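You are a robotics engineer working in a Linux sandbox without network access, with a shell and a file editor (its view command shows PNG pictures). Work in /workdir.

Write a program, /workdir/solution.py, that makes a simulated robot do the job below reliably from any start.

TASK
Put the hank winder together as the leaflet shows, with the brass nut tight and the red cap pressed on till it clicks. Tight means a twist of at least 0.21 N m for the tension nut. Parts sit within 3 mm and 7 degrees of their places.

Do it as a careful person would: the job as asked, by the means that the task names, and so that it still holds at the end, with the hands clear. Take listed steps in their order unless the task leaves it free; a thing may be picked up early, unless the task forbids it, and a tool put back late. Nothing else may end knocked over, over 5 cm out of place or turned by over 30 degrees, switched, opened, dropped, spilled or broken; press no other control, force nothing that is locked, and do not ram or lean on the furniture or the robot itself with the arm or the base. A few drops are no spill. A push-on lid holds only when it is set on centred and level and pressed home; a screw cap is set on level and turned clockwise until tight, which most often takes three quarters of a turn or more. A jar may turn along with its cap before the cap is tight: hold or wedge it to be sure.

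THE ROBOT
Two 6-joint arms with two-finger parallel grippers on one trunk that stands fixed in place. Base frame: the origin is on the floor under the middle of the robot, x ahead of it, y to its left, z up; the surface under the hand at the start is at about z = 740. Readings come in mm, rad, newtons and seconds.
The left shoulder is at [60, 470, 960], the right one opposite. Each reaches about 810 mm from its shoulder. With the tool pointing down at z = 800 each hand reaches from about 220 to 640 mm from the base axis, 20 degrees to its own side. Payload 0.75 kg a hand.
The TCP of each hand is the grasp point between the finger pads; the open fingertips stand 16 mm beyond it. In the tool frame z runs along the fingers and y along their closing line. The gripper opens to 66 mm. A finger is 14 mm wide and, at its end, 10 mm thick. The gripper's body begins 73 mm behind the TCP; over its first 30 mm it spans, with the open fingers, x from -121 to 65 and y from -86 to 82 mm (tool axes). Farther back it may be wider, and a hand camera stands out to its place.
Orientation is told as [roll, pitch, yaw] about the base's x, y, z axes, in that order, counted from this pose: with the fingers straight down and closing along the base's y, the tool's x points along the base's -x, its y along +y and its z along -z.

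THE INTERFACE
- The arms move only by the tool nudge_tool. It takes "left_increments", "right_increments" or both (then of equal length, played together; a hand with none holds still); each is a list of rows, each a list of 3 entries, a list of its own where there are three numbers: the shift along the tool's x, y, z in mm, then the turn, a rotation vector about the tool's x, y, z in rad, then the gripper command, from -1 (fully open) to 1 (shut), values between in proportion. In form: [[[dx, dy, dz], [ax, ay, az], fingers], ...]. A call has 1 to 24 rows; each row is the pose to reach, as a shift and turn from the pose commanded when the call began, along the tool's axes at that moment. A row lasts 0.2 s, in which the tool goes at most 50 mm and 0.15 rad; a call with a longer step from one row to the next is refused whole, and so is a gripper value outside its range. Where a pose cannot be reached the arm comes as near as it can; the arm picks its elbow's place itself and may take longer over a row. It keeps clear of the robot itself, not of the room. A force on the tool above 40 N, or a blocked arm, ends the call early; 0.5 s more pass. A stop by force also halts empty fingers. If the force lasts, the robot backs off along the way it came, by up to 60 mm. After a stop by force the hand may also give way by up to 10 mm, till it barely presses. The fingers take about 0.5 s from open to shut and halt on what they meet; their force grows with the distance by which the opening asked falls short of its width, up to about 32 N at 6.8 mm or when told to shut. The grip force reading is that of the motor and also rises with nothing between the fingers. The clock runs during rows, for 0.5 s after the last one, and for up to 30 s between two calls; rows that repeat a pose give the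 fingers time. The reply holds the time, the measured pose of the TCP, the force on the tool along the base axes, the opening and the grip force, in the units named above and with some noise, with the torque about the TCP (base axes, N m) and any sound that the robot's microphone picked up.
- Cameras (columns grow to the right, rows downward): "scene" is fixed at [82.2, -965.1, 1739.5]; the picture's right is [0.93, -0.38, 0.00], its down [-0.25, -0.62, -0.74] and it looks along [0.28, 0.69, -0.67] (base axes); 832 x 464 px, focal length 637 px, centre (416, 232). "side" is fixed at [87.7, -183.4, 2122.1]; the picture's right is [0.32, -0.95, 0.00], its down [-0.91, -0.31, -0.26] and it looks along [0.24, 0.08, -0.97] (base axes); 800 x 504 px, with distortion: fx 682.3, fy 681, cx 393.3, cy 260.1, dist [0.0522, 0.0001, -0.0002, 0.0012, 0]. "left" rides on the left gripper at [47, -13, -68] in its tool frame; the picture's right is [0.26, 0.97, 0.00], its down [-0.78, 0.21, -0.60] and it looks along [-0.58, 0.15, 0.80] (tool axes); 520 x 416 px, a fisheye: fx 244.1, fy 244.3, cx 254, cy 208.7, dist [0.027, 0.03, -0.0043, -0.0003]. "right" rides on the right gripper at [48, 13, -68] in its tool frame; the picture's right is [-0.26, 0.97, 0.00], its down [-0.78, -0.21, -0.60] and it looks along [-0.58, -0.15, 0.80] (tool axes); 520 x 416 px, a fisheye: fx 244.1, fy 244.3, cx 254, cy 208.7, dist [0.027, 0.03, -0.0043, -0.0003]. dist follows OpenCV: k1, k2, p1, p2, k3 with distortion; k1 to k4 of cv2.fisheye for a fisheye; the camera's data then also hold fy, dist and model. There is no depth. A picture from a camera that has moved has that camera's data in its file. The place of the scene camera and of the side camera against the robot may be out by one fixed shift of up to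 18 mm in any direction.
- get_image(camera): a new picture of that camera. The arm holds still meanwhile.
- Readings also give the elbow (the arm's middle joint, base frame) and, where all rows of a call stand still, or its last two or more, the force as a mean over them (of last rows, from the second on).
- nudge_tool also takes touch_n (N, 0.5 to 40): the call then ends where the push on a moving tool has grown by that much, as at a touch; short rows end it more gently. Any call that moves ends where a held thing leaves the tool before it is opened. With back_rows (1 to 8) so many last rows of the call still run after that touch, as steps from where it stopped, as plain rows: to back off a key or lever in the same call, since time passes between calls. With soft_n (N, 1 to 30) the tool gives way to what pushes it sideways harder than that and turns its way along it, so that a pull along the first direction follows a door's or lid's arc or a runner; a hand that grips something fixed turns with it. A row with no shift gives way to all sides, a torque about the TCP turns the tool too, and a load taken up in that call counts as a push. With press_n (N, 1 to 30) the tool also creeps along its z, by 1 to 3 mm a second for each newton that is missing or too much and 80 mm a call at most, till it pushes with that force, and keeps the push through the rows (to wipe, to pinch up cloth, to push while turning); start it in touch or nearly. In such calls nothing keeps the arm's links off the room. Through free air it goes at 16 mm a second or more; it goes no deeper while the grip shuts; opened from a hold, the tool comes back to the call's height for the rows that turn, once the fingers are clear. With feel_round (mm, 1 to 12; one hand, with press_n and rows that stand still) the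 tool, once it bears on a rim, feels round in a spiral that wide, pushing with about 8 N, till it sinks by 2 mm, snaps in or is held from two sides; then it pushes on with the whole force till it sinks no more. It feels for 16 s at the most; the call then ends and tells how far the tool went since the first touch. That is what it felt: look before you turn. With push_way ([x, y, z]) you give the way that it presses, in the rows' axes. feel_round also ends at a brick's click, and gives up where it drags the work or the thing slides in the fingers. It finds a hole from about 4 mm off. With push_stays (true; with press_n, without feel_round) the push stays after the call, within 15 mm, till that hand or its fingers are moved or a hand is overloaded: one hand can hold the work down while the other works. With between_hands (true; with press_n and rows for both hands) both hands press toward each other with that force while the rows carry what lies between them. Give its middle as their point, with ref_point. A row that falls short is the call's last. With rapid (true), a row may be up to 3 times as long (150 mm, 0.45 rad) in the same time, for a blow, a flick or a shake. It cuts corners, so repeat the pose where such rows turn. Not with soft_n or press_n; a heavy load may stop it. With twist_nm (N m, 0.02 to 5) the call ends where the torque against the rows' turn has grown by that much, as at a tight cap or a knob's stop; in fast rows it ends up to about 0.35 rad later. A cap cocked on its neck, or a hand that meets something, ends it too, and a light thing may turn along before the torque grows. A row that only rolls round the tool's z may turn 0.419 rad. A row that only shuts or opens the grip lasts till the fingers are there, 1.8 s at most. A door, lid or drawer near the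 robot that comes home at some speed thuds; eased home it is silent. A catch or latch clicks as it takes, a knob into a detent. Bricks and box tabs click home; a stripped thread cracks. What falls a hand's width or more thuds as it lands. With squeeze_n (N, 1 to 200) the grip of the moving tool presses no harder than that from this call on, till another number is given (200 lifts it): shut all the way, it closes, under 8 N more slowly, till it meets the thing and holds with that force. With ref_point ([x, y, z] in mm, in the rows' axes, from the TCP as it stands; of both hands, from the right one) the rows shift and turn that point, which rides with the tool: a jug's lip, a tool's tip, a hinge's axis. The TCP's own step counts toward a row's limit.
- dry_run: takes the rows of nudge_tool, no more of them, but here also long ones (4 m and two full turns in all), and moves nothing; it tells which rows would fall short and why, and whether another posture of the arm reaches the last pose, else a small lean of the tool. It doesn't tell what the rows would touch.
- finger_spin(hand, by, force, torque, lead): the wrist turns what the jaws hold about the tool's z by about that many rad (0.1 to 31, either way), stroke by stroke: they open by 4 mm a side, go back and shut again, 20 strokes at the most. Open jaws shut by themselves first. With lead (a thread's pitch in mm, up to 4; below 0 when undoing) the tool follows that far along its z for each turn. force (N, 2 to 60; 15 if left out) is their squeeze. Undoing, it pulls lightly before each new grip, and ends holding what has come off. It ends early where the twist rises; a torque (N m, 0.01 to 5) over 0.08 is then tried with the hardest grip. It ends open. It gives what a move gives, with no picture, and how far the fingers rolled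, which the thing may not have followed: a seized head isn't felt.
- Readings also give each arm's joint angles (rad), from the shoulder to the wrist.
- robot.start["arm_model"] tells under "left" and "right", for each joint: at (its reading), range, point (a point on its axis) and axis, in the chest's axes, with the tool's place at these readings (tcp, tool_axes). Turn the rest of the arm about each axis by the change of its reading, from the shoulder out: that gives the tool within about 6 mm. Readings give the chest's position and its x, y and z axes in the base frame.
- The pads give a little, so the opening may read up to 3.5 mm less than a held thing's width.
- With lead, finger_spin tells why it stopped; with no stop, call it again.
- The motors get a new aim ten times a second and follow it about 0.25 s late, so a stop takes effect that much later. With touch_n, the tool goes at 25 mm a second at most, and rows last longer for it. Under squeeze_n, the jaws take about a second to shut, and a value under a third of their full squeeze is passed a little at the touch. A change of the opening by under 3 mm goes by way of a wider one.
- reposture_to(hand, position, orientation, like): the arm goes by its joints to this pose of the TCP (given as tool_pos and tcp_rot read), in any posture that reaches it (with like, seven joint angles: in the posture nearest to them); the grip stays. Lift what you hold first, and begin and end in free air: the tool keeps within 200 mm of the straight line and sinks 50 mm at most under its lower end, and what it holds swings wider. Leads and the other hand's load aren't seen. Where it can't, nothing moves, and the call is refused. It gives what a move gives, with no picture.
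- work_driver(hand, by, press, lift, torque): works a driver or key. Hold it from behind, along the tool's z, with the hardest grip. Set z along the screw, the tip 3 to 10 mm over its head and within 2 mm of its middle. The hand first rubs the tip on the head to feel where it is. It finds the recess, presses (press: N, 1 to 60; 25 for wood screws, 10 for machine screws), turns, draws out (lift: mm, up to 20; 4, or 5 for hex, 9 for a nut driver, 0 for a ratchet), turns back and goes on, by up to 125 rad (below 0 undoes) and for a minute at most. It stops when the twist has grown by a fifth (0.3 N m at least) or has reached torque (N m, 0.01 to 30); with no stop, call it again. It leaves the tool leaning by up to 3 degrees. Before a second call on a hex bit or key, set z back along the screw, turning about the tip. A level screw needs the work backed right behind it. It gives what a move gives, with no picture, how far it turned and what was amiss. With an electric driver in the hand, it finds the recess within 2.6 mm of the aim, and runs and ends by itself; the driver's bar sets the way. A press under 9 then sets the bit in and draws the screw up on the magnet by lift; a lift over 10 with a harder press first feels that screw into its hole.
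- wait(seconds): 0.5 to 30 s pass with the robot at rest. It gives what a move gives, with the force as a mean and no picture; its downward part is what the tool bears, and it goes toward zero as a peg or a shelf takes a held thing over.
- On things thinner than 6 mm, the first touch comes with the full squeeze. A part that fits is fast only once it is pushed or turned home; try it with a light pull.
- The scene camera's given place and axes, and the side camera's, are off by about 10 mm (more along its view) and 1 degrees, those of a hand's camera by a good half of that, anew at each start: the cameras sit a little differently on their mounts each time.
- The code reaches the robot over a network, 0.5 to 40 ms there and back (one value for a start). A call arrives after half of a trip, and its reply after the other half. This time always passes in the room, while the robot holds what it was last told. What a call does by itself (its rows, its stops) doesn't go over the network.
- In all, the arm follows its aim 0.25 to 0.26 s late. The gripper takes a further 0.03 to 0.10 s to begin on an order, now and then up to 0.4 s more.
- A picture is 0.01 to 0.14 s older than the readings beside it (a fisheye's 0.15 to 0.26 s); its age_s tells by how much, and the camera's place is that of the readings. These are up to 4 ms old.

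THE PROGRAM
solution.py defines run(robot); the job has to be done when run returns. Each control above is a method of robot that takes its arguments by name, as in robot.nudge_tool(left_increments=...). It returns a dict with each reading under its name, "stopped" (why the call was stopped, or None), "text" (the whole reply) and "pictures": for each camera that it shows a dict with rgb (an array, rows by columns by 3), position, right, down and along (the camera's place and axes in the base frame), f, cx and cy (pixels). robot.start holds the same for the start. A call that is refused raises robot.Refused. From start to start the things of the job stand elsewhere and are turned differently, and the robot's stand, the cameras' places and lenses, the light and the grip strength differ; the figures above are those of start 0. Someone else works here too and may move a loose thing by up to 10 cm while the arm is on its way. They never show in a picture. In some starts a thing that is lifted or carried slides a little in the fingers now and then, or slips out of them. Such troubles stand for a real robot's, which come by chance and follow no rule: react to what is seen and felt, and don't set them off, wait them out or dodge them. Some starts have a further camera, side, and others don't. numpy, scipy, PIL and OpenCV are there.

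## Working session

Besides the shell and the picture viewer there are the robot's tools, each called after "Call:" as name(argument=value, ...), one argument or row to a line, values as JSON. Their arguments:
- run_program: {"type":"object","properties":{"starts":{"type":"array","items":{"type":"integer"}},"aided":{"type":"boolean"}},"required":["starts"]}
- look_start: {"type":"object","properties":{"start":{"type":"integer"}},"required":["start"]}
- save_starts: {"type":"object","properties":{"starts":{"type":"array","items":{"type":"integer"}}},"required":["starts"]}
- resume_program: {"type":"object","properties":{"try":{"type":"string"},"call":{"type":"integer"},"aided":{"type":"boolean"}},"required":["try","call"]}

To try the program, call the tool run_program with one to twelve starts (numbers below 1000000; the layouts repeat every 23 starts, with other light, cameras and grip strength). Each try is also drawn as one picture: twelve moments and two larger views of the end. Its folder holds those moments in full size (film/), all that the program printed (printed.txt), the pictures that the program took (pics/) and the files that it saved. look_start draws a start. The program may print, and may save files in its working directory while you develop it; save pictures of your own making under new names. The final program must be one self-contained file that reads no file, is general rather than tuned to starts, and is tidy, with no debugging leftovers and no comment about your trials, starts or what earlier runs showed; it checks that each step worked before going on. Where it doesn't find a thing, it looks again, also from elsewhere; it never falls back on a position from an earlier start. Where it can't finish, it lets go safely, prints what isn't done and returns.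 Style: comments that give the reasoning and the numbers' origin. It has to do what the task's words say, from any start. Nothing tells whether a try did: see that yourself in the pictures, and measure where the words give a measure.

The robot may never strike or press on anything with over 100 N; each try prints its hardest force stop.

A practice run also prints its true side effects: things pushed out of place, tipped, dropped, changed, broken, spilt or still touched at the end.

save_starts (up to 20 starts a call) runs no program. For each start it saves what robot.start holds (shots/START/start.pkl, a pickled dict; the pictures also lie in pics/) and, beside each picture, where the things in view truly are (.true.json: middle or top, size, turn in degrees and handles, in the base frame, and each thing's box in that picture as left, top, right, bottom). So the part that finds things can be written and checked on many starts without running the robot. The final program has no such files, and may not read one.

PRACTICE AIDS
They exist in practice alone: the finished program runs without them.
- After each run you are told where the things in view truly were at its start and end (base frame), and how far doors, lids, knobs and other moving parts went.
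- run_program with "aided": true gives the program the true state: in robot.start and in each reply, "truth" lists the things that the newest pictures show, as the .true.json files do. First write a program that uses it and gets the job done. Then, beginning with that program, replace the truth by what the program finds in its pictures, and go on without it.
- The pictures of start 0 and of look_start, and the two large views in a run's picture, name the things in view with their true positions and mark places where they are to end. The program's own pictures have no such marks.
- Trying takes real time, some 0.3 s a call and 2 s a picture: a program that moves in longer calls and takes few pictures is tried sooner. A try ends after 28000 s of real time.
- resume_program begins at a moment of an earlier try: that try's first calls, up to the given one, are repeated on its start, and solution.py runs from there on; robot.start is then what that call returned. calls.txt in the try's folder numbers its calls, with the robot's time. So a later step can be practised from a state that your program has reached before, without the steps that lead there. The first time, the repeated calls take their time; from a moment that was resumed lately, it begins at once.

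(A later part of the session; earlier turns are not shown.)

```bash
cd /workdir && cat build.py dbg.py && cat src/a_geometry.py
```

```text
import sys,glob
# build.py [extra.py]: concatenates src/*.py (+ an experiment that overrides run) into solution.py; lib.py is the plain one
parts=[open(f).read().strip('\n') for f in sorted(glob.glob('/workdir/src/*.py'))]
core='\n\n\n'.join(parts)+'\n'
open('/workdir/lib.py','w').write(core)
open('/workdir/solution.py','w').write(core+''.join('\n\n'+open(f).read() for f in sys.argv[1:]))
import pickle,time,traceback,builtins
np.set_printoptions(precision=1,suppress=True,linewidth=170)
LIMIT=2600; import resource
LOG=[]; CALLS=[]; EXTRA={'calls':CALLS}; NOW={'t':0,'n':0}; JOB=[]
_say=open('say.txt','w'); _tr=open('trace.txt','w')
def say(*a): builtins.print('%d %.0f'%(NOW['n'],NOW['t']),*a,file=_say,flush=True)
def print(*a,**k):
    if 'file' not in k: say('PRINT',*a)
    if 'file' in k or re.match('The winder is|Not done|CRASH|pics',str(a[0])): builtins.print(*a,**k)
_look=Hand.look
def look(self):
    v=_look(self); d={k:getattr(v,k) for k in('q','width','focal','centre','dist','read_mount','white')}; d.update(png=cv2.imencode('.png',v.raw)[1],side=self.side,tag=EXTRA.get('tag',''),truth=self.reading.get('truth'),time=self.reading['time'],state=self.calibration.state.copy(),load=self.load and (self.load.part.shape.name,self.load.tool,self.load.pose),call=NOW['n'],parts=[(p.pose,p.fitted) for p in JOB[0].room.parts]); v.n=len(LOG); v.log=d; LOG.append(d); return v
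Hand.look=look
def save(job): r=job.room; EXTRA['room']=(r.leaflet,r.near_edge,r.left_edge); pickle.dump((LOG,job.calibration.state,EXTRA),open('log.pkl','wb'))
def deg(a): return np.round(np.degrees(a),1)
def desc(T,shape): return '%s %s tilt %.0f'%(shape.name,apply(T,shape.middle).round(1),np.degrees(angle(axis_of(T),Z))) if T is not None else shape.name+' NONE'
class Spy:
    def __init__(s,r): s.r=r; s.start=r.start; s.Refused=r.Refused
    def __getattr__(s,name):
        def call(**k):
            o=getattr(s.r,name)(**k); NOW['n']+=1
            if name=='get_image':
                if 'heard' in o.get('text',''): say('! image heard')
                return o
            if o['time']>LIMIT: raise SystemError('time limit')
            NOW['t']=o['time']; side=k.get('hand') or ('left' if 'left_increments' in k else 'right')
            rows=k.get(side+'_increments',[]); extra=[l for l in o['text'].split('\n') if not re.match(r'(left_|right_|time|chest|\w+ joints allow|stops so far)',l)]
            print(NOW['n'],'%.1f'%o['time'],side[0],len(rows),{a:b for a,b in k.items() if 'incr' not in a} or '',np.array(o[side+'_tool_pos']),'F',np.array(o[side+'_ft_force']),'w',o[side+'_width'],'q',np.array2string(np.array(o[side+'_joint angles'])[[0,1,3,4,5,6]],precision=2),' '.join(extra)[:300],file=_tr,flush=True)
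            if o['stopped'] or 'heard' in o['text'] or 'out of reach' in o['text']: say('!',side[0],re.sub(r'stopped in row|\(\w+ hand\)|\(the readings.*?\)|; the commanded.*?one','',' '.join(extra))[:120])
            return o
        return call
def wrap(cls,name,after=None,before=None):
    f=getattr(cls,name)
    def g(self,*a,**k):
        b=before(self,*a,**k) if before else None; n=NOW['n']; r=f(self,*a,**k)
        if after: after(self,r,b,NOW['n']-n,*a,**k)
        return r
    setattr(cls,name,g)
F=lambda h:np.array(h.reading[h.side+'_ft_force'])
wrap(Worker,'__init__',lambda s,*a:JOB.append(s))
wrap(Worker,'survey',lambda s,*a:say('survey',len(LOG),'leaflet',s.room.leaflet is not None and place_of(s.room.leaflet),'missing',[p.shape.name for p in s.room.parts if p.pose is None]))
wrap(Worker,'search',lambda s,r,b,n,parts,*a:say('search',len(LOG),[desc(p.pose,p.shape) for p in parts]))
wrap(Worker,'find_plates',lambda s,*a:say('plates',s.calibration.state[30:]))
wrap(Worker,'look_at_base',lambda s,r,b,*a:(BASE not in r.edges or norm(s.calibration.state[33:35]-b[33:35])>1) and say('base',r.n,BASE in r.edges,(s.calibration.state-b)[33:]*(1,1,57.3)),lambda s,*a:s.calibration.state.copy())
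wrap(Handler,'take',lambda s,r,b,n,p,m:say('took w',m.hand.width),lambda s,p,m:say('MOVE',len(LOG)-1,desc(p.pose,p.shape),m.hand.side[0],'lean %.0f z %.0f'%(np.degrees(np.arctan2(-m.grasp.tool[0,2]-m.grasp.tool[1,2],-m.grasp.tool[2,2])),apply(m.grasp.tool,BITE)[2]),'cost %.1f'%m.cost,'final' if m.seat.final else 'relay tilt %.0f'%np.degrees(angle(axis_of(m.seat.pose),Z))))
wrap(Handler,'straddle',lambda s,r,b,n,p,m:say(' miss',m.hand.miss(m.tool,BITE)))
def _m(s,r,b,n,l,v):
    v.log['seen']=r; v.log['by']=_caller()
    if r is None: return say(' inhand',v.n,'NONE')
    d=r@inv(l.pose); e=place_of(v.tool@r-s.seat_of(l.part).pose); say(' inhand',v.n,apply(d,BITE)-BITE,'tilt',deg(turn_of(d)[1]),'err %s'%e if norm(e)<15 else '')
wrap(Handler,'measure',_m)
import inspect as _i
def _caller(): return _i.currentframe().f_back.f_back.f_back.f_code.co_name
wrap(Hand,'lower',lambda h,r,b,n,g,p,step,*a:_caller()!='straddle' and say('  lower',_caller(),step,'from',b,'to',h.miss(g,p),'F %.0f'%F(h)[2]),lambda h,g,p,*a:h.miss(g,p))
wrap(Assembler,'seen_seated',lambda s,r,b,n,p,v:say('SEEN' if r else 'NOT SEEN',p.shape.name,v[0].n,'+%d'%n if n else ''))
wrap(Assembler,'enter',lambda s,r,b,n,h,*a:say(' enter',r is not None,'calls',n,'fr',h.friction))
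wrap(Assembler,'seated',lambda s,r,b,n,p,T:_caller()=='insert' and say(' held',len(LOG)-1,place_of(T-s.seat_of(p).pose),'' if r else 'DOUBT'))
wrap(Assembler,'search_winder',lambda s,r,b,n,p:say('on winder',len(LOG),desc(p.pose,p.shape)))
wrap(Assembler,'press_with_fingertips',lambda s,*a:say('FINGERTIPS',s.cap_holds))
TW=[]
wrap(Assembler,'twist',lambda s,r,*a:TW.append(round(r*100)))
wrap(Assembler,'screw_down',lambda s,*a:(say('screw',s.nut_tight,TW),TW.clear()))
wrap(Assembler,'tighten',lambda s,r,*a:TW.append(r),lambda s,*a:TW.append('T'))
wrap(Assembler,'press',lambda s,r,b,n,h,t,p:say(' press',n,s.cap_holds,h.miss(t,p)))
wrap(Assembler,'straighten',lambda s,*a:say('STRAIGHTENED'))
wrap(Handler,'follow_arm',lambda s,*a:say(' arm',deg(turn_of(inv(s.seat_of(s.part(ARM)).pose)@s.part(ARM).pose)[2]),place_of(inv(s.seat_of(s.part(ARM)).pose)@s.part(ARM).pose)))
_run=run
def run(robot):
    try: _run(Spy(robot))
    except Exception: say(traceback.format_exc()); print('CRASH')
    finally:
        save(JOB[0]); print('pics',len(LOG),'cpu %.0f'%time.process_time(),'mem',resource.getrusage(0).ru_maxrss//1024,'fitted',sum(p.fitted for p in JOB[0].room.parts))
"""Assemble the hank winder.

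The hand cameras first calibrate both arms on the edges of the parts board and of the winder's base. Then each
part is found, picked up, measured in the fingers, threaded on and checked, in the leaflet's order. A part that is
out of the right arm's reach, or lies on its side, is first set down upright on a free spot.

Lengths are in mm, angles in rad, poses are 4 x 4 matrices. Sizes of things and colours are measured in calibrated
hand camera pictures; the robot's figures are from its description.
"""
import re
from functools import lru_cache

import cv2
import numpy as np
from scipy.spatial.transform import Rotation

cv2.setNumThreads(1)

X, Y, Z = np.eye(3)
DEG = np.pi / 180
CROSS = np.array([np.pad(np.cross(np.eye(3), axis), (0, 1)).ravel() for axis in (X, Y, Z)])  # v @ CROSS: v x (.)
TABLE = 740.0


class Trouble(Exception):
    """A step did not work; the caller looks again and tries anew."""


# ------------------------------------------------------------------------------------------------ poses

def norm(v):
    return np.sqrt(dot(v, v))


def unit(v):
    return v / (norm(v)[..., None] + 1e-12)


def dot(a, b):
    return np.einsum("...i,...i", a, b)


def angle(a, b):
    return np.arccos(np.clip(dot(unit(a), unit(b)), -1, 1))


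def pose(turn=(0, 0, 0), shift=(0, 0, 0)):
    """Pose(s) from rotation vector(s) and position(s)."""
    turn = np.asarray(turn, float)
    K = (turn @ CROSS).reshape(turn.shape[:-1] + (4, 4))
    amount = np.sqrt(dot(turn, turn) + 1e-18)[..., None, None]
    return at(shift) @ (np.eye(4) + np.sin(amount) / amount * K + (1 - np.cos(amount)) / amount ** 2 * K @ K)


def about(axis, amount):
    return pose(np.multiply.outer(amount, axis))


def at(position):
    T = np.zeros(np.shape(position)[:-1] + (4, 4)) + np.eye(4)
    T[..., :3, 3] = position
    return T


def frame(x, z, origin):
    """Pose(s) with the given z axis and the x axis as near to x as that allows."""
    z = unit(np.asarray(z, float))
    x = unit(x - z * dot(x, z)[..., None])
    x, z, origin = np.broadcast_arrays(x, z, origin)
    T = at(origin)
    T[..., :3, :3] = np.stack([x, np.cross(z, x), z], -1)
    return T


def inv(T):
    return np.linalg.inv(T)


def turn_of(T):
    return Rotation.from_matrix(T[..., :3, :3].reshape(-1, 3, 3)).as_rotvec().reshape(T.shape[:-2] + (3,))


def place_of(T):
    return T[..., :3, 3]


def axis_of(T):
    return T[..., :3, 2]


def rotate(T, vectors):
    return vectors @ np.swapaxes(T[..., :3, :3], -1, -2)


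def apply(T, points):
    """Points (n, 3) carried by one pose or by many; one point (3,) by one pose."""
    return rotate(T, points) + (place_of(T) if T.ndim == 2 else place_of(T)[..., None, :])


def grid(*ranges):
    """All combinations of the given values, one to a row."""
    return np.stack(np.meshgrid(*ranges, indexing="ij"), -1).reshape(-1, len(ranges)).astype(float)


def block(low, high, gap):
    """Points all over a box."""
    points = grid(*(np.linspace(a, b, int(np.ceil((b - a) / gap)) + 1) for a, b in zip(low, high)))
    return points[((points == low) | (points == high)).any(1)]


# ------------------------------------------------------------------------------------------------ kinematics
# Link lengths and ranges as robot.start["arm_model"] lists them: waist, shoulder, elbow and a spherical wrist.

SHOULDER = {"left": np.array([60.0, 470.0, 960.0]), "right": np.array([60.0, -470.0, 960.0])}
JOINT_AXES = (Z, Y, Y, Z, Y, Z)
UPPER_ARM, FOREARM, WRIST_TO_TCP = np.array([59.55, 0, 300.0]), 300.0, 199.8
LINKS = (0 * Z, UPPER_ARM, FOREARM * Z, 0 * Z, 0 * Z, WRIST_TO_TCP * Z)
# The ranges less a margin; the elbow and the wrist's pitch also keep away from their stretched (singular) poses.
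JOINT_MIN = np.array([-2.9, -1.7, 0.60, -2.9, 0.20, -2.9])
JOINT_MAX = np.array([2.9, 1.19, 2.90, 2.9, 2.10, 2.9])
STRETCHED = 0.82  # below this elbow angle the joints' friction alone reads as up to 40 N along the arm
POINTING_DOWN = about(Y, np.pi)


def chain(side, q):
    """The frames of the six joints and, last, of the tool."""
    frames = [at(SHOULDER[side])]
    for j, (axis, link) in enumerate(zip(JOINT_AXES, LINKS)):
        frames.append(frames[-1] @ about(axis, q[..., j]) @ at(link))
    return frames


def forward(side, q):
    return chain(side, q)[-1]


def inverse(side, T, least_elbow=0.0):
    """Joint angles for tool pose(s), elbow up. The tool falls short of a pose that takes a straighter elbow."""
    wrist = place_of(T) - WRIST_TO_TCP * axis_of(T) - SHOULDER[side]
    upper, lean = norm(UPPER_ARM), np.arctan2(UPPER_ARM[0], UPPER_ARM[2])
    bend = np.arccos(np.clip((dot(wrist, wrist) - upper ** 2 - FOREARM ** 2) / (2 * upper * FOREARM), -1, 1))
    bend = np.maximum(bend, least_elbow - lean)
    waist = np.arctan2(wrist[..., 1], wrist[..., 0])
    shoulder = (np.arctan2(norm(wrist[..., :2]), wrist[..., 2]) - lean
                - np.arctan2(FOREARM * np.sin(bend), upper + FOREARM * np.cos(bend)))
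    M = about(Y, -shoulder - bend - lean) @ about(Z, -waist) @ T
    return np.stack([waist, shoulder, bend + lean, np.arctan2(M[..., 1, 2], M[..., 0, 2]),
                     np.arccos(np.clip(M[..., 2, 2], -1, 1)), np.arctan2(M[..., 2, 1], -M[..., 2, 0])], -1)


def room_to_limits(q):
    """How far the joint nearest to its limit is from it; below 0 the pose is not to be used."""
    return np.minimum(q - JOINT_MIN, JOINT_MAX - q).min(-1)


def read_pose(reading, side):
    turn = Rotation.from_euler("xyz", reading[side + "_tcp_rot"]).as_rotvec()
    return pose(turn, reading[side + "_tool_pos"]) @ POINTING_DOWN


# ------------------------------------------------------------------------------------------------ the gripper
# Measured from the other hand's pictures, in tool axes. A finger is a thin wedge that widens toward the rail.

OPEN = 66.0
BITE = np.array([3.5, 0, 11.5])  # between the fingers, 4 mm behind their tips; this point is put on a part's axis
TIPS = np.array([3.5, 0, 15.5])
#                          z, x from, x to, y from, y to (y counts outward from half the opening)
FINGER_SECTIONS = np.array([[-73, -24, 24, 8, 30], [-55, -29, 29, 6.5, 27], [-45, -26, 28, 6, 26],
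                            [-25, -17, 21, 4, 20], [15.5, -1.5, 9, 0, 2]])


def finger(side, width, step=8.0):
    """Rings of eight points round one finger, from the rail to the tip."""
    z = np.linspace(-73, 15.5, int(88.5 / step) + 1)
    x0, x1, y0, y1 = (np.interp(z, FINGER_SECTIONS[:, 0], column)[:, None] for column in FINGER_SECTIONS[:, 1:].T)
    u, v = np.array([[0, 0.5, 1, 1, 1, 0.5, 0, 0], [0, 0, 0, 0.5, 1, 1, 1, 0.5]])
    return np.stack([x0 + u * (x1 - x0), side * (width / 2 + y0 + v * (y1 - y0)), z[:, None] + 0 * u], -1)
```

```bash
cd /workdir && cat src/b_camera.py
```

```text
# ------------------------------------------------------------------------------------------------ pictures
# A colour is (ln R/G, ln G/B, ln brightness), all against the table's, so neither the light nor a camera's cast
# or exposure changes it.

TABLE_COLOUR, WOOD, GREEN = np.array([[0, 0, 0], [0.22, 0.30, 0.0], [-0.20, 0.13, -0.42]])


def colour_of(rgb):
    logs = np.log(np.maximum(rgb, 0.02))
    return np.stack([logs[..., 0] - logs[..., 1], logs[..., 1] - logs[..., 2],
                     np.log(np.maximum(rgb.mean(-1), 0.02))], -1)


def rgb_of(colour):
    rgb = np.exp([colour[0], 0, -colour[1]])
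    return rgb / rgb.mean()


def sample(image, uv):
    """The image at pixel positions of any shape, interpolated."""
    count = uv.size // 2
    rows = np.resize(uv.astype(np.float32), (count // 1024 + 1, 1024, 2))  # cv2.remap takes no very long rows
    values = cv2.remap(image, rows, None, cv2.INTER_LINEAR, borderMode=cv2.BORDER_REPLICATE)
    return values.reshape((-1,) + image.shape[2:])[:count].reshape(uv.shape[:-1] + image.shape[2:])


class View:
    """One hand camera picture, with the joint angles and the opening it was taken at."""

    LENS_RIM = 268  # px from the centre; the fisheye's picture is black beyond

    def __init__(self, hand, picture):
        self.hand, self.q, self.width, self.raw = hand, hand.q, hand.width, picture["rgb"]
        self.focal = np.array([picture["f"], picture["fy"]])
        self.centre = np.array([picture["cx"], picture["cy"]])
        self.dist = np.r_[picture["dist"][::-1], 1]
        camera = frame(np.asarray(picture["right"]), picture["along"], picture["position"])
        self.read_mount = inv(forward(hand.side, self.q)) @ camera
        self.white = np.full(3, 110.0)
        self.shaded = hand.load is not None  # between the fingers a part gets little light
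        self.edges = {}
        self.locate()

    def locate(self, state=None):
        """Set the camera's pose on the tool and in the room from the calibration."""
        error = (self.hand.calibration.state if state is None else state)[self.hand.slots]
        self.mount = pose(error[12:], place_of(self.read_mount) + error[9:12]) @ at(-place_of(self.read_mount))
        self.mount = self.mount @ self.read_mount
        self.links = at(error[6:9]) @ np.array(np.broadcast_arrays(*chain(self.hand.side, self.q + error[:6])))
        self.tool = self.links[-1]
        self.camera = self.tool @ self.mount
        self.eye = place_of(self.camera)
        self.mask = None

    def project(self, points):
        local = (points - self.eye) @ self.camera[:3, :3]
        radius = np.hypot(local[..., 0], local[..., 1]) + 1e-9
        theta = np.arctan2(radius, local[..., 2])
        return local[..., :2] * (theta * np.polyval(self.dist, theta ** 2) / radius)[..., None] * self.focal + self.centre

    def rays(self, uv):
        xy = (uv - self.centre) / self.focal
        radius = theta = norm(xy) + 1e-9
        for _ in range(5):
            theta = radius / np.polyval(self.dist, theta ** 2)
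        local = np.concatenate([xy * (np.sin(theta) / radius)[..., None], np.cos(theta)[..., None]], -1)
        return rotate(self.camera, local)

    def inside(self, uv):
        size = np.array(self.raw.shape[1::-1])
        return np.all((uv > 3) & (uv < size - 4), -1) & (norm(uv - self.centre) < self.LENS_RIM)

    def clear(self, uv, fingers=True):
        """Which pixels are in the picture and not on the gripper. fingers: for each pixel, which of the two count."""
        if self.mask is None:
            masks = np.zeros((2, *self.raw.shape[:2]), np.uint8)
            for side, mask in zip((1, -1), masks):
                rings = self.project(apply(self.tool, finger(side, self.width).reshape(-1, 3))).reshape(-1, 8, 2)
                for pair in zip(rings, rings[1:]):
                    cv2.fillConvexPoly(mask, cv2.convexHull(np.vstack(pair).round().astype(np.int32)), 255)
            self.mask = cv2.dilate(np.dstack(masks), np.ones((7, 7), np.uint8))
        above_rail = uv[..., 1] < len(self.raw) - 44
        return self.inside(uv) & above_rail & ~((sample(self.mask, uv) > 0) & fingers).any(-1)

    def shows(self, points):
        """Which points are in the picture, not behind the fingers and not down in a cup or a socket."""
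        # A line of sight that stays between the jaws passes in front of the fingers.
        outward = np.maximum(dot(points - place_of(self.tool), self.tool[:3, 1])[..., None] * (1, -1),
                             self.mount[1, 3] * np.array([1, -1]))
        shown = self.clear(self.project(points), outward > self.width / 2 + 2)
        for plate in (BOARD, BASE):
            hollows = apply(plate.pose(self.hand.calibration.state), plate.hollows[:, :3])
            for (x, y, top), radius in zip(hollows, plate.hollows[:, 3]):
                shown &= (points[..., 2] > top) | (np.hypot(points[..., 0] - x, points[..., 1] - y) > radius)
        return shown

    def fixes(self, plate):
        """Whether it has locked on a side and on an end of the plate; the sides alone leave its place along them open."""
        ends = abs(self.edges[plate][0][:, 1]) > plate.half[1] - 1 if plate in self.edges else np.zeros(0, bool)
        return min(ends.sum(), (~ends).sum()) >= 4

    def rgb(self, uv):
        return (sample(self.raw, uv) + np.float32(1)) / self.white.astype(np.float32)

    def colour(self, uv):
        return colour_of(self.rgb(uv))

    def normals(self, points, tangents):
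        """Pixel positions of edge points and the edges' normals there, to the right of the tangents."""
        uv = self.project(points)
        along = unit(self.project(points + 0.5 * tangents) - uv)
        return uv, np.stack([-along[..., 1], along[..., 0]], -1)

    def gradients(self, points, uv, normals):
        """Pixels that each point moves along its normal for each mm that it moves along x, y and z."""
        return np.stack([dot(self.project(points + 0.1 * axis) - uv, normals) / 0.1 for axis in (X, Y, Z)], -1)

    def profiles(self, uv, normals, offsets, breadth=1):
        """RGB across edges, averaged over a few pixels along them against the grain."""
        across = uv[..., None, :] + normals[..., None, :] * offsets[:, None]
        along = np.stack([-normals[..., 1], normals[..., 0]], -1)[..., None, :]
        return sum(self.rgb(across + k * along) for k in range(-breadth, breadth + 1)) / (2 * breadth + 1)

    def balance(self):
        """Take the table as white. A camera's cast is constant, its exposure is not."""
        uv = grid(np.arange(4, self.raw.shape[1], 4), np.arange(4, self.raw.shape[0], 4))
        rays = self.rays(uv)
        spot = self.eye + rays * ((TABLE - self.eye[2]) / np.minimum(rays[:, 2:], -1e-3))
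        # Only the middle of the table, in front of both arms, is sure to be neither floor nor wall.
        uv = uv[self.clear(uv) & (abs(spot[:, 0] - 465) < 175) & (abs(spot[:, 1] + 130) < 350)]
        rgb = sum(sample(self.raw, uv + step) + 1.0 for step in grid((-1, 1), (-1, 1))) / 4
        rgb = rgb[rgb.mean(-1) > 30]
        casts = self.hand.casts
        guess = np.median(casts, 0) if casts else rgb_of((-0.08, 0))  # the table is a slightly cold grey
        grey = (abs(colour_of(rgb / guess)[:, :2]).max(-1) < (0.1 if casts else 0.17)) & (rgb.mean(-1) < 190)
        if grey.sum() > 500:
            casts.append(np.median(rgb[grey] / rgb[grey].mean(-1, keepdims=True), 0))
        cast = np.median(casts, 0) if casts else guess
        colours = colour_of(rgb / cast)
        levels = np.concatenate([colours[norm(colours[:, :2] - c[:2]) < 0.09, 2] - c[2]
                                 for c in (TABLE_COLOUR, WOOD, GREEN)])
        self.white = cast * (np.exp(np.median(levels)) if len(levels) > 50 else 110)


# ------------------------------------------------------------------------------------------------ calibration
# The readings are a few mm and degrees off. Per arm, 15 numbers explain that to about 0.2 mm: six joint offsets,
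# a shift of the arm's foot and the camera's pose on its mount. They are fitted together with the places (x, y, yaw)
# of the board and the base to the outlines of these two plates in all pictures.

class Plate:
    """A flat box whose outline is its bottom edge on the side near the camera and its top edge on the far side."""

    def __init__(self, slot, size, bottom, top, colour, hollows):
        """hollows: x, y, height of the rim and radius of whatever a part's foot may be hidden in."""
        self.slots, self.half, self.hollows = slice(slot, slot + 3), np.array(size) / 2, np.array(hollows, float)
        self.bottom, self.top, self.colour = bottom, top, colour

    def pose(self, state):
        x, y, yaw = state[self.slots]
        return pose(yaw * Z, (x, y, 0))

    def outline(self, eye):
        """Points and tangents in the plate's frame, and which of them are bottom edges."""
        rows = []
        for axis, sign in ((0, 1), (0, -1), (1, 1), (1, -1)):
            out = sign * (X, Y)[axis]
            tangent, near = np.cross(Z, out), dot(eye, out) > self.half[axis]
            middle = out * self.half[axis] + Z * (self.bottom if near else self.top)
            reach = self.half[1 - axis] - 5
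            rows += [np.r_[middle + s * tangent, tangent, near] for s in np.arange(-reach, reach + 1, 6)]
        rows = np.array(rows)
        return rows[:, :3], rows[:, 3:6], rows[:, 6] > 0

    def find_edges(self, view, state, reach):
        """Where this plate's colour gives way to the table's, within reach (px) of where it is expected."""
        T = self.pose(state)
        points, tangents, near = self.outline(apply(inv(T), view.eye))
        uv, normals = view.normals(apply(T, points), rotate(T, tangents))
        seen = view.clear(uv)
        if seen.sum() < 5:
            return None
        points, near, uv, normals = points[seen], near[seen], uv[seen], normals[seen]
        offsets = np.arange(-reach - 5, reach + 5.1, 0.5)
        rgb = view.profiles(uv, normals, offsets, 2).astype(np.float32)
        colours, level = colour_of(rgb), rgb.mean(-1)
        spread = 0.3 * np.sum(self.colour[:2] ** 2)
        plate = cv2.blur(np.exp(-norm(colours[..., :2] - self.colour[:2]) ** 2 / spread) * (level > 0.25), (5, 1))
        table = cv2.blur(np.exp(-norm(colours[..., :2]) ** 2 / spread) * (level > 0.45) * (level < 1.5), (5, 1))
        match, offsets = plate[:, :-14] * table[:, 14:], offsets[7:-7]
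        # The share of the plate's colour in each pixel; the contact shadow along a bottom edge is divided out.
        weights = rgb_of(self.colour) - 1
        share = rgb @ weights / (weights @ weights) / np.where(near[:, None], level, level[:, [level.shape[1] // 2]])
        slope = -cv2.GaussianBlur(np.gradient(share, 0.5, axis=1), (0, 0), 1.5, sigmaY=1e-3)[:, 7:-7]
        best = (match * np.clip(slope, 0, 0.3) * np.exp(-0.5 * (offsets / reach) ** 2)).argmax(1)
        best, fraction = peak(slope, best)
        rows = np.arange(len(uv))
        good = (match[rows, best] > 0.3) & (slope[rows, best] > 0.08)
        found = uv + normals * (offsets[best] + 0.5 * fraction)[:, None]
        return (points[good], found[good], normals[good]) if good.sum() >= 5 else None


def peak(values, index):
    """Climb each row of values from index to the next maximum; give its index and the sub-sample fraction."""
    def value(k):
        return np.take_along_axis(values, (index + k)[..., None], -1)[..., 0]

    for _ in range(2):
        index = np.clip(index, 2, values.shape[-1] - 3)
        index = index + (value(1) > value(0)) - (value(-1) > value(0))
    curvature = np.minimum(value(-1) - 2 * value(0) + value(1), -1e-6)
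    return index, np.clip(0.5 * (value(-1) - value(1)) / curvature, -1, 1)


# The board has the line guide's holder and two cups for pegs; the base has a socket, and later the arm's two holes.
BOARD = Plate(30, (280, 340), 743.0, 749.0, WOOD, [(90, -125, 766, 16), (90, -50, 763, 9), (90, 20, 763, 9)])
BASE = Plate(33, (99.3, 309.3), 745.0, 753.3, GREEN, [(0, 52, 775, 16), (0, 0, 797, 11), (0, -130, 797, 11)])


class Calibration:
    ARM_SPREAD = np.r_[np.array([0.6, 0.6, 0.6, 2.5, 1.5, 2.5]) * DEG, 4, 4, 2, [6] * 3, [0.5 * DEG] * 3]
    PLATE_SPREAD = np.array([60, 60, 0.15])
    # What the model leaves unexplained in any one picture; it caps the weight of that picture.
    VIEW_NOISE = np.diag(np.r_[[0.25] * 3, [0.05 * DEG] * 3] ** 2)

    def __init__(self):
        self.state = np.zeros(36)
        self.prior = self.state.copy(), np.diag(np.r_[self.ARM_SPREAD, self.ARM_SPREAD, self.PLATE_SPREAD,
                                                      self.PLATE_SPREAD] ** -2.0)
        self.information = self.prior[1]
        self.views = []

    def find_plates(self, view):
        """First guess at both plates: the best fitting green and wooden rectangles in a top view of the table."""
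        step, best = 4, {}
        xs, ys = np.arange(150, 850, step), np.arange(-800, 700, step)
        for plate in (BASE, BOARD):
            best[plate] = (0.45, None)
            for yaw in np.arange(-15, 16, 5) * DEG:
                spots = apply(about(Z, yaw), grid(xs, ys, [plate.top])).reshape(len(xs), len(ys), 3)
                uv = view.project(spots)
                colours = view.colour(uv)
                match = (norm(colours[..., :2] - plate.colour[:2]) < 0.13) & (colours[..., 2] > -0.9)
                match = (match & view.inside(uv)).astype(np.float32)
                inner, outer = (tuple(int(n) for n in (2 * plate.half[::-1] + rim) / step) for rim in (0, 40))
                within, around = (cv2.boxFilter(match, -1, size, normalize=False) for size in (inner, outer))
                score = (2 * within - around) / np.prod(inner)
                if plate is BOARD:  # this kit's board lies beside the base, to its left; another kit lies to its right
                    score[abs(spots[..., 1] - best[BASE][1][1] - 360) > 150] = 0
                if score.max() > best[plate][0]:
                    best[plate] = (score.max(), np.r_[spots.reshape(-1, 3)[score.argmax(), :2], yaw])
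            if best[plate][1] is None:
                return
        for plate, (_, place) in best.items():
            self.state[plate.slots] = self.prior[0][plate.slots] = place
            self.loosen(plate, 15)

    def terms(self, view, plate, state):
        """A picture's edge residuals, their slopes by the camera's pose, and that pose's slopes by the state."""
        points, found, normals = view.edges[plate]
        T = plate.pose(state)
        points = apply(T, points)
        uv = view.project(points)
        slopes = view.gradients(points, uv, normals)
        units = np.hypot(1, norm(slopes))  # px when far, mm when near: there the plates' rounded edges limit it
        by_camera = -np.hstack([slopes, np.cross(points - view.eye, slopes)]) / units[:, None]
        axes = np.array([link[:3, :3] @ axis for link, axis in zip(view.links, JOINT_AXES)])
        by_arm = np.zeros((6, 15))
        by_arm[:, :6] = np.hstack([np.cross(axes, view.eye - place_of(view.links[:6])), axes]).T
        by_arm[:3, 6:9] = np.eye(3)
        by_arm[:3, 9:12] = by_arm[3:, 12:] = view.tool[:3, :3]
        by_state = np.zeros((6, len(state)))
        by_state[:, view.hand.slots] = by_arm
        by_state[:, plate.slots] = -np.array([[*X, 0, 0, 0], [*Y, 0, 0, 0], [*np.cross(Z, view.eye - place_of(T)), *Z]]).T
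        return dot(uv - found, normals) / units, by_camera, by_state

    def adjust(self, views, state, prior, scale, rounds):
        """Gauss-Newton steps; residuals beyond scale count less and less."""
        for _ in range(rounds):
            information, slope = prior[1].copy(), prior[1] @ (state - prior[0])
            for view in views:
                view.locate(state)
                for plate in view.edges:
                    residuals, by_camera, by_state = self.terms(view, plate, state)
                    weighted = by_camera.T * 0.3 / (scale ** 2 * (1 + (residuals / scale) ** 2) ** (1 if scale > 4 else 2))
                    cap = by_state.T @ inv(np.eye(6) + weighted @ by_camera @ self.VIEW_NOISE)
                    information += cap @ weighted @ by_camera @ by_state
                    slope += cap @ weighted @ residuals
            state = state - np.linalg.solve(information, slope)
        for view in views:
            view.locate(state)
        return state, information

    def add(self, view, reach, plates=(BOARD, BASE)):
        """Lock a picture onto the plates, searching ever more narrowly from reach (px), and refit.

        view.edges is left with the plates that it has locked on.
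        """
        state = self.state
        for width, scale in ((45, 12), (30, 6), (16, 3), (8, 1.5), (4, 0.7), (3, 0.6)):
            if width <= reach:
                found = {plate: plate.find_edges(view, state, width) for plate in plates}
                view.edges = {plate: edges for plate, edges in found.items() if edges}
                state, information = self.adjust([view], state, (self.state, self.information), scale, 3)
        locked = [plate for plate in view.edges if np.sum(abs(self.terms(view, plate, state)[0]) < 0.6)
                  > max(12, 0.5 * len(view.edges[plate][0]))]
        if len(locked) == len(view.edges):
            self.state, self.information = state, information
        else:
            view.locate()
            self.add(view, reach, locked)

    def refine(self, view):
        """Fit anew to all pictures so far, which undoes early guesses. Only while the plates are still untouched."""
        if view.edges:
            self.views.append(view)
            self.state, self.information = self.adjust(self.views, self.state, self.prior, 0.7, 2)

    def loosen(self, plate, shift):
        """The plates lie loose on the table: allow that one has slid by about shift since it was last seen."""
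        spread = np.zeros(len(self.state))
        spread[plate.slots] = shift, shift, shift / 200
        self.information = inv(inv(self.information) + np.diag(spread ** 2))
```

```bash
cd /workdir && cat src/c_parts.py
```

```text
# ------------------------------------------------------------------------------------------------ the parts
# A part's own frame has its origin under its middle and z upward, as it stands in the finished winder.

SMOOTH, CREASE, HOLE, SEAM = range(4)
BORE = 4.3  # radius of the holes
SPILL = 0.8


class Paint:
    """Ranges of ln R/G, ln G/B and ln brightness, as measured on the parts."""

    def __init__(self, *ranges):
        self.low, self.high = np.array(ranges, np.float32).T
        self.vivid = np.any(self.low[:2] * self.high[:2] > 0)  # not a grey, as most of the background is

    def __call__(self, colours, shaded=False):
        """1 within the ranges, fading to 0 outside them. In the shade, the right hue alone counts for most of that."""
        beyond = (colours - np.clip(colours, self.low, self.high)) / np.float32([0.05, 0.07, 0.15])
        hue, brightness = np.exp(-0.5 * dot(beyond[..., :2], beyond[..., :2])), np.exp(-0.5 * beyond[..., 2] ** 2)
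        return hue * np.maximum(brightness, np.float32(0.85 * shaded) * (beyond[..., 2] < 0))


CORK = Paint((0.31, 0.55), (0.30, 0.60), (-0.9, 0.3))
YARN = Paint((-1.6, -0.45), (-0.05, 0.35), (-1.8, 0.3))
BLACK = Paint((-0.1, 0.2), (-0.2, 0.1), (-2.0, -0.5))
PALE = Paint((0.0, 0.14), (-0.07, 0.08), (-0.15, 1.2))
BRASS = Paint((0.12, 0.55), (0.65, 2.0), (-1.2, 0.7))
BLUE = Paint((-1.4, -0.06), (-1.5, -0.22), (-1.2, 0.8))
BROWN = Paint((0.36, 0.75), (0.12, 0.50), (-1.3, 0.1))
RED = Paint((0.7, 2.0), (-0.15, 0.3), (-1.3, 0.4))


def paleness(colours):
    """Steel and white plastic are brighter than the table, or at least a little warmer."""
    return PALE(colours) * np.clip(2 * colours[..., 2] + 9 * colours[..., 0] - 0.25, 0, 1)


class Shape:
    """What a part looks like: points along its edges, points on its faces, and its paint."""

    def __init__(self, name, height, paints, reversible, mirror=False):
        self.name, self.height, self.paints, self.reversible, self.mirror = name, height, paints, reversible, mirror
        self.middle = Z * height / 2
        self.edges = np.zeros((0, 17))  # point, tangent, the normals of the two faces that meet, way out, kind, paint
        self.faces = np.zeros((0, 7))  # point, normal, paint
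        self.solid = None  # points all over it, closely set
        self.discs = []  # (z, radius) of cross sections that can hide the part's own edges
        self.ring = np.zeros((0, 3))  # the line guide's white ring; it tells which end is up
        self.round = False

    def add_edge(self, points, tangents, first, second, kind, out=None, paint=0):
        columns = np.broadcast_arrays(points, tangents, first, second, first + second if out is None else out)
        self.edges = np.vstack([self.edges, np.hstack([*columns, np.tile((kind, paint), (len(points), 1))])])

    def add_face(self, points, normals, paint=0):
        self.faces = np.vstack([self.faces, np.c_[np.hstack(np.broadcast_arrays(points, normals)), [paint] * len(points)]])

    def add_hole(self, centre, normal):
        radial = spokes(14)
        self.add_edge(centre + BORE * radial, np.cross(Z, radial), normal, normal, HOLE, -radial, len(self.paints) - 1)
        return self

    def turned(self, *profile, band=None):
        """A solid of revolution, from (radius, z) corners that run from the bottom's middle to the top's.

        band: the one stretch of the profile that has the first paint, if the rest has the second.
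        """
        self.round, self.profile = True, np.array(profile, float)
        self.radius = self.profile[:, 0].max()
        steps = np.diff(self.profile, axis=0)
        normals = unit(steps[:, ::-1] * (1, -1))
        for i, (start, step, (outward, upward)) in enumerate(zip(self.profile, steps, normals)):
            paint, radial = int(band not in (None, i)), spokes(int(1.6 * start[0]) + 10)
            circle, tangents = start[0] * radial + start[1] * Z, np.cross(Z, radial)
            if i and np.linalg.det(steps[i - 1:i + 1]) > 0:
                self.add_edge(circle, tangents, normals[i - 1, 0] * radial + normals[i - 1, 1] * Z,
                              outward * radial + upward * Z, CREASE, paint=paint)
                self.discs.append(start[::-1])
            if i == band:
                self.add_edge(circle, tangents, radial, radial, SEAM, -Z)
                self.add_edge(circle + step[1] * Z, tangents, radial, radial, SEAM, Z)
            if step[1] > 5:
                self.discs += [(z, r - 0.3) for r, z in start + np.outer((0.2, 0.5, 0.8), step)]
            for r, z in start + np.outer(spaced(norm(step)), step):
                radial = spokes(int(r) + 3)
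                self.add_face(r * radial + z * Z, outward * radial + upward * Z, paint)
                if abs(step[1]) > 3:  # as on a prism of 32 faces, whose edges show only in its outline
                    radial, before, after = (spokes(32, phase) for phase in (0, -0.5, 0.5))
                    self.add_edge(r * radial + z * Z, unit(step[0] * radial + step[1] * Z),
                                  outward * before + upward * Z, outward * after + upward * Z, SMOOTH, paint=paint)
        self.solid = np.vstack([r * spokes(int(4 * r) + 4) + z * Z for start, step in zip(self.profile, steps)
                                for r, z in start + np.outer(np.linspace(0, 1, int(norm(step) / 1.5) + 2), step)])
        for (r, z), normal in ((profile[0], -Z), (profile[-1], Z)):
            if r > 0:
                self.add_hole(z * Z, normal)
        return self

    def boxed(self, *size):
        self.half = np.array(size) / 2
        self.radius = norm(self.half[:2])
        centre, axes = Z * self.half[2], np.eye(3)
        self.solid = block(-self.half, self.half, 1.5) + centre
        for k in range(3):
            along, u, v = np.roll(axes, -k, 0)
            spread = [(2 * spaced(2 * dot(self.half, axis), gap) - 1) for axis, gap in ((along, 4.5), (u, 5), (v, 5))]
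            for a, b in grid((1, -1), (1, -1)):
                self.add_edge(centre + self.half * (np.outer(spread[0], along) + a * u + b * v), along, a * u, b * v, CREASE)
            for a in (1, -1):
                self.add_face(centre + self.half * (grid(*spread[1:]) @ [u, v] + a * along), a * along)
        return self

    def ringed(self, z, radius):
        self.ring = spokes(12)[:, (0, 2, 1)] * radius + z * Z
        self.solid = np.vstack([self.solid, spokes(32)[:, (0, 2, 1)] * (radius + 1) + z * Z])
        return self

    def likeness(self, colours, which, shaded):
        """How well each colour matches the paint that is given for it."""
        return np.choose(which.astype(int), [paint(colours, shaded) for paint in self.paints])

    def shows_paint(self, sight, normals):
        """Seen at a flat angle, any face mirrors the room. Polished steel is pale only where it mirrors the ceiling."""
        facing = dot(sight, normals)
        return 2 * facing * normals[..., 2] - sight[..., 2] > 0.2 if self.mirror else facing > 0.3

    def unhidden(self, points, eyes):
        """Which of the part's points no cross section of its own hides from the eyes; all in its frame."""
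        shown = np.ones(points.shape[:-1], bool)
        sight = eyes - points
        for z, radius in self.discs:
            share = (z - points[..., 2]) / (sight[..., 2] + 1e-9)
            shown &= (share < 1e-3) | (norm((points + share[..., None] * sight)[..., :2]) > radius)
        return shown


def spokes(count, phase=0.0):
    return about(Z, (np.arange(count) + phase) * 2 * np.pi / count)[:, :3, 0]


def spaced(length, gap=4.0):
    count = max(1, round(length / gap))
    return (np.arange(count) + 0.5) / count


WASHER = Shape("cork washer", 12, [CORK], True).turned((BORE, 0), (21, 0), (21, 12), (BORE, 12))
SPOOL = Shape("spool", 40, [YARN, BLACK], True).turned((BORE, 0), (27.8, 0), (27.8, 3), (27.2, 3), (27.2, 37), (27.8, 37),
                                                       (27.8, 40), (BORE, 40), band=3)
CONE = Shape("cone", 16, [PALE], False).turned((BORE, 0), (18, 0), (18, 9), (10, 16), (BORE, 16))
NUT = Shape("nut", 19, [BRASS], False).turned((BORE, 0), (7.6, 0), (7.6, 6), (15.8, 6), (15.8, 18.7), (BORE, 18.7))
GUIDE = Shape("line guide", 52, [BRASS], False).boxed(18, 12, 52).ringed(59, 6)
BUSH = Shape("bush", 28, [PALE], True, mirror=True).turned((BORE, 0), (13, 0), (13, 28), (BORE, 28))
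ARM = Shape("winding arm", 16, [BLUE], True).boxed(160, 28, 16)
CAP = Shape("red cap", 19, [RED], False).turned((BORE, 0), (10.8, 0), (10.8, 15.3), (7.7, 18.8), (0, 18.8))
PEG = Shape("peg", 67, [BROWN], False).turned((0, 0), (4.6, 0), (4.6, 14.3), (7.8, 14.3), (7.8, 55), (10.3, 57.6),
                                              (10.3, 63.5), (6, 67), (0, 67))
PIN_LENGTH = 14.0
PEG_HOLE = 65.0  # from the arm's middle hole
for hole_x in (-PEG_HOLE, 0, PEG_HOLE):
    ARM.add_hole(hole_x * X, -Z).add_hole(hole_x * X + ARM.height * Z, Z)


def spins(shape):
    """The turns about its axis that leave a part as it was."""
    return about(Z, np.arange(0, 360, 10 if shape.round else 180) * DEG)


def flipped(shape, T):
    return T @ at(shape.height * Z) @ about(Y, np.pi)


def aligned(shape, T, like):
    """The pose T, turned as the part's symmetry allows to be nearest to another."""
    if shape.reversible and dot(axis_of(T), axis_of(like)) < 0:
        T = flipped(shape, T)
    if shape.round:
        return frame(like[:3, 0], axis_of(T), place_of(T))
    return T if dot(T[:3, 0], like[:3, 0]) > 0 else T @ about(Z, np.pi)


# ------------------------------------------------------------------------------------------------ fitting a part

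class Trace:
    """The edges that a shape would show in one picture, for each of many poses, and what the picture has there."""

    STEP = 0.75  # px between the samples across an edge

    def __init__(self, shape, poses, view, reach):
        """reach: how far to search to either side of an edge, in mm."""
        edges = shape.edges
        eyes = apply(inv(poses), view.eye[None])[:, 0]
        # A face seen within 3 degrees of edge-on is one line, not two.
        least = 0.05 * norm(eyes - shape.middle)[:, None] * (edges[:, 15] != SMOOTH)
        first, second = (eyes @ edges[:, k:k + 3].T - dot(edges[:, :3], edges[:, k:k + 3]) > least for k in (6, 9))
        outline = (first != second) | first & (edges[:, 15] == SEAM)
        owner, index = np.nonzero(outline | first & (edges[:, 15] != SMOOTH))
        shown = shape.unhidden(edges[index, :3], eyes[owner])
        owner, index = owner[shown], index[shown]
        point, tangent, face_a, face_b, out = np.moveaxis(rotate(poses[owner], edges[index, :15].reshape(-1, 5, 3)), 1, 0)
        point = point + place_of(poses)[owner]
        sight = unit(view.eye - point)
        normal = np.cross(sight, tangent)
        length = norm(normal)  # an edge seen end-on counts for little
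        normal = unit(normal) * np.sign(dot(normal, out))[:, None]
        uv = view.project(point)
        across = view.project(point + normal) - uv
        scale = norm(across) + 1e-6
        count = int(np.clip(reach * np.median(scale) / self.STEP, 1, 16)) + 4 if len(uv) else 5
        step = self.STEP * max(1.0, reach * np.median(scale) / self.STEP / 16) if len(uv) else 1
        across *= (step / scale)[:, None]
        rgb = view.rgb(uv[:, None] + across[:, None] * np.arange(-count, count + 1)[:, None])
        colours = colour_of(rgb)

        # An edge is a step in colour with the part's paint behind it; a hole's rim is a step into the dark.
        change = (colours[:, 2:] - colours[:, :-2])[:, 2:-2] * np.float32([1.5, 1.2, 1])
        strength = norm(change)
        hole, outline = (edges[index, 15] == HOLE)[:, None], outline[owner, index][:, None]
        strength = np.where(hole, strength * (change[..., 2] < 0), strength)
        which = edges[index, 16:].astype(int)
        paint = shape.likeness(colours, which, view.shaded)
        painted = (first[owner, index] & shape.shows_paint(sight, face_a) | second[owner, index] & shape.shows_paint(sight, face_b)
                   | (edges[index, 15] == SMOOTH) & (not shape.mirror))[:, None]
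        behind = np.where(outline | hole, paint[:, :-6], np.maximum(paint[:, :-6], paint[:, 6:]))
        support = strength / (strength + 0.08) * np.where(painted, behind, 0.7)
        # Where the paint goes on outside, it is no outline; but a grey may well lie in front of another grey.
        vivid = np.array([paint.vivid for paint in shape.paints])[which]
        spill = np.where(vivid, SPILL * paint, 0.4 * (paint > 0.86) * paint)
        support *= np.where(outline & (painted | vivid), 1 - spill[:, 6:], 1)
        offsets = np.arange(3 - count, count - 2)
        best = (support * np.exp(-0.5 * (offsets / (count - 3.0)) ** 2)).argmax(1)
        rows = np.arange(len(uv))
        self.support = support[rows, best]
        # Its place is taken from the plain values: in logarithms a blurred edge seems to lie toward its dark side.
        best, fraction = peak(norm(rgb[:, 2:] - rgb[:, :-2]), best + 2)
        self.miss = (best - 2 + fraction + offsets[0]) * step / scale  # mm along the normal
        self.owner, self.scale, self.weight = owner, scale, length * view.shows(point)
        self.firm = (outline | hole)[:, 0] & (painted[:, 0] | view.shaded)  # edges that are sure to show; a crease may not
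        middles = apply(poses, shape.middle[None])[:, 0]
        self.slopes = np.hstack([normal, np.cross(point - middles[owner], normal)])


def paint_score(shape, poses, view):
    """For each pose, how many of the visible face points have the part's colour, less those that do not."""
    faces = shape.faces[::max(1, len(shape.faces) // 150)]
    points, normals = apply(poses, faces[:, :3]), rotate(poses, faces[:, 3:6])
    sight = unit(view.eye - points)
    weight = np.maximum(dot(sight, normals), 0) * view.shows(points) * shape.shows_paint(sight, normals)
    weight *= shape.unhidden(np.broadcast_to(faces[:, :3], points.shape), apply(inv(poses), view.eye[None]))
    paint = shape.likeness(view.colour(view.project(points)), faces[:, 6], view.shaded)
    score = (weight * (paint - 0.7)).sum(1) * len(shape.faces) / len(faces)
    if len(shape.ring):
        uv = view.project(apply(poses, shape.ring))
        score += 2 * (view.clear(uv) * paleness(view.colour(uv))).sum(1)
    return score


class Fit:
    """The best of many guessed poses, each moved until the shape's edges lie on those in the pictures.

    give: how far the guesses may be off, as (shift along x, y, z, turn about x, y, z) in the given axes.
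    """

    def __init__(self, shape, views, guesses, reaches=(7, 5, 3, 2, 1.2), give=(20, 20, 20, 0.6, 0.6, 0.6), axes=np.eye(4)):
        axes = np.kron(np.eye(2), axes[:3, :3])
        stiffness = axes @ np.diag(np.array(give) ** -2.0) @ axes.T
        poses, moved = guesses, np.zeros((len(guesses), 6))
        for reach in (*reaches, None):
            traces = [Trace(shape, poses, view, reach or 1.0) for view in views]
            owner, miss, support, weight, firm, slopes, scale = (
                np.concatenate([getattr(trace, name) for trace in traces])
                for name in ("owner", "miss", "support", "weight", "firm", "slopes", "scale"))
            belongs = (owner == np.arange(len(poses))[:, None]).astype(np.float32)
            tolerance = np.hypot(0.3 * (reach or 1.0), 0.6 / scale)
            step, left = np.zeros((len(poses), 6)), miss
            for _ in range(3 if reach else 0):
                weighted = slopes * (weight * support ** 2 * np.where(firm, 1, 0.4) / (tolerance ** 2 + left ** 2))[:, None]
                normal = (belongs @ (weighted[:, :, None] * slopes[:, None]).reshape(-1, 36)).reshape(-1, 6, 6)
                pull = belongs @ (weighted * miss[:, None]) - moved @ stiffness
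                step = np.linalg.solve(normal + stiffness + np.diag([0.01] * 3 + [10] * 3), pull[..., None])[..., 0]
                left = miss - dot(slopes, step[owner])
            middles = apply(poses, shape.middle[None])[:, 0]
            poses, moved = at(middles + step[:, :3]) @ pose(step[:, 3:]) @ at(-middles) @ poses, moved + step
            hit = support * np.exp(-0.25 * (left / tolerance) ** 2)
            scores = belongs @ (weight * np.where(firm, hit - 0.25, 0.6 * (hit - 0.15)))
            scores += 0.4 * sum(paint_score(shape, poses, view) for view in views)
            if reach:
                keep = np.argsort(-scores)[:max(3, len(poses) // 2)]
                poses, moved = poses[keep], moved[keep]
        best = scores.argmax()
        self.pose, self.score = poses[best], scores[best]
        mine = weight * firm * (owner == best)
        self.edges = mine.sum()  # how much of it was in view
        self.quality = (mine * hit).sum() / (self.edges + 1)  # about 0.6 for a true fit, under 0.25 for a false one
        self.good = self.quality > 0.28 and self.score > 0


def directions(count):
    """Unit vectors spread evenly over the sphere, from straight up to straight down."""
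    z = np.linspace(1, -1, count)
    return about(Z, 2.4 * np.arange(count))[:, :3, 0] * np.sqrt(1 - z ** 2)[:, None] + np.outer(z, Z)


def resting_poses(shape, spot):
    """Guesses at how a part may lie with its middle over spot, which is on the surface under it."""
    if shape.round:
        axes = directions(70)[:40 if shape.reversible else None]
        poses = frame(np.array([0.6, 0.8, 0.01]), axes, 0 * Z)
    else:
        sides = [about(X, 0), about(X, 90 * DEG)]
        sides += [about(Y, 15 * DEG), about(Y, -15 * DEG)] if shape is ARM else [about(Y, 90 * DEG)]
        poses = np.concatenate([about(Z, np.arange(0, 180 if shape is ARM else 360, 12) * DEG) @ side for side in sides])
    poses = poses @ at(-shape.middle)
    return at(spot - np.outer(apply(poses, shape.edges[:, :3])[..., 2].min(1), Z)) @ poses
```

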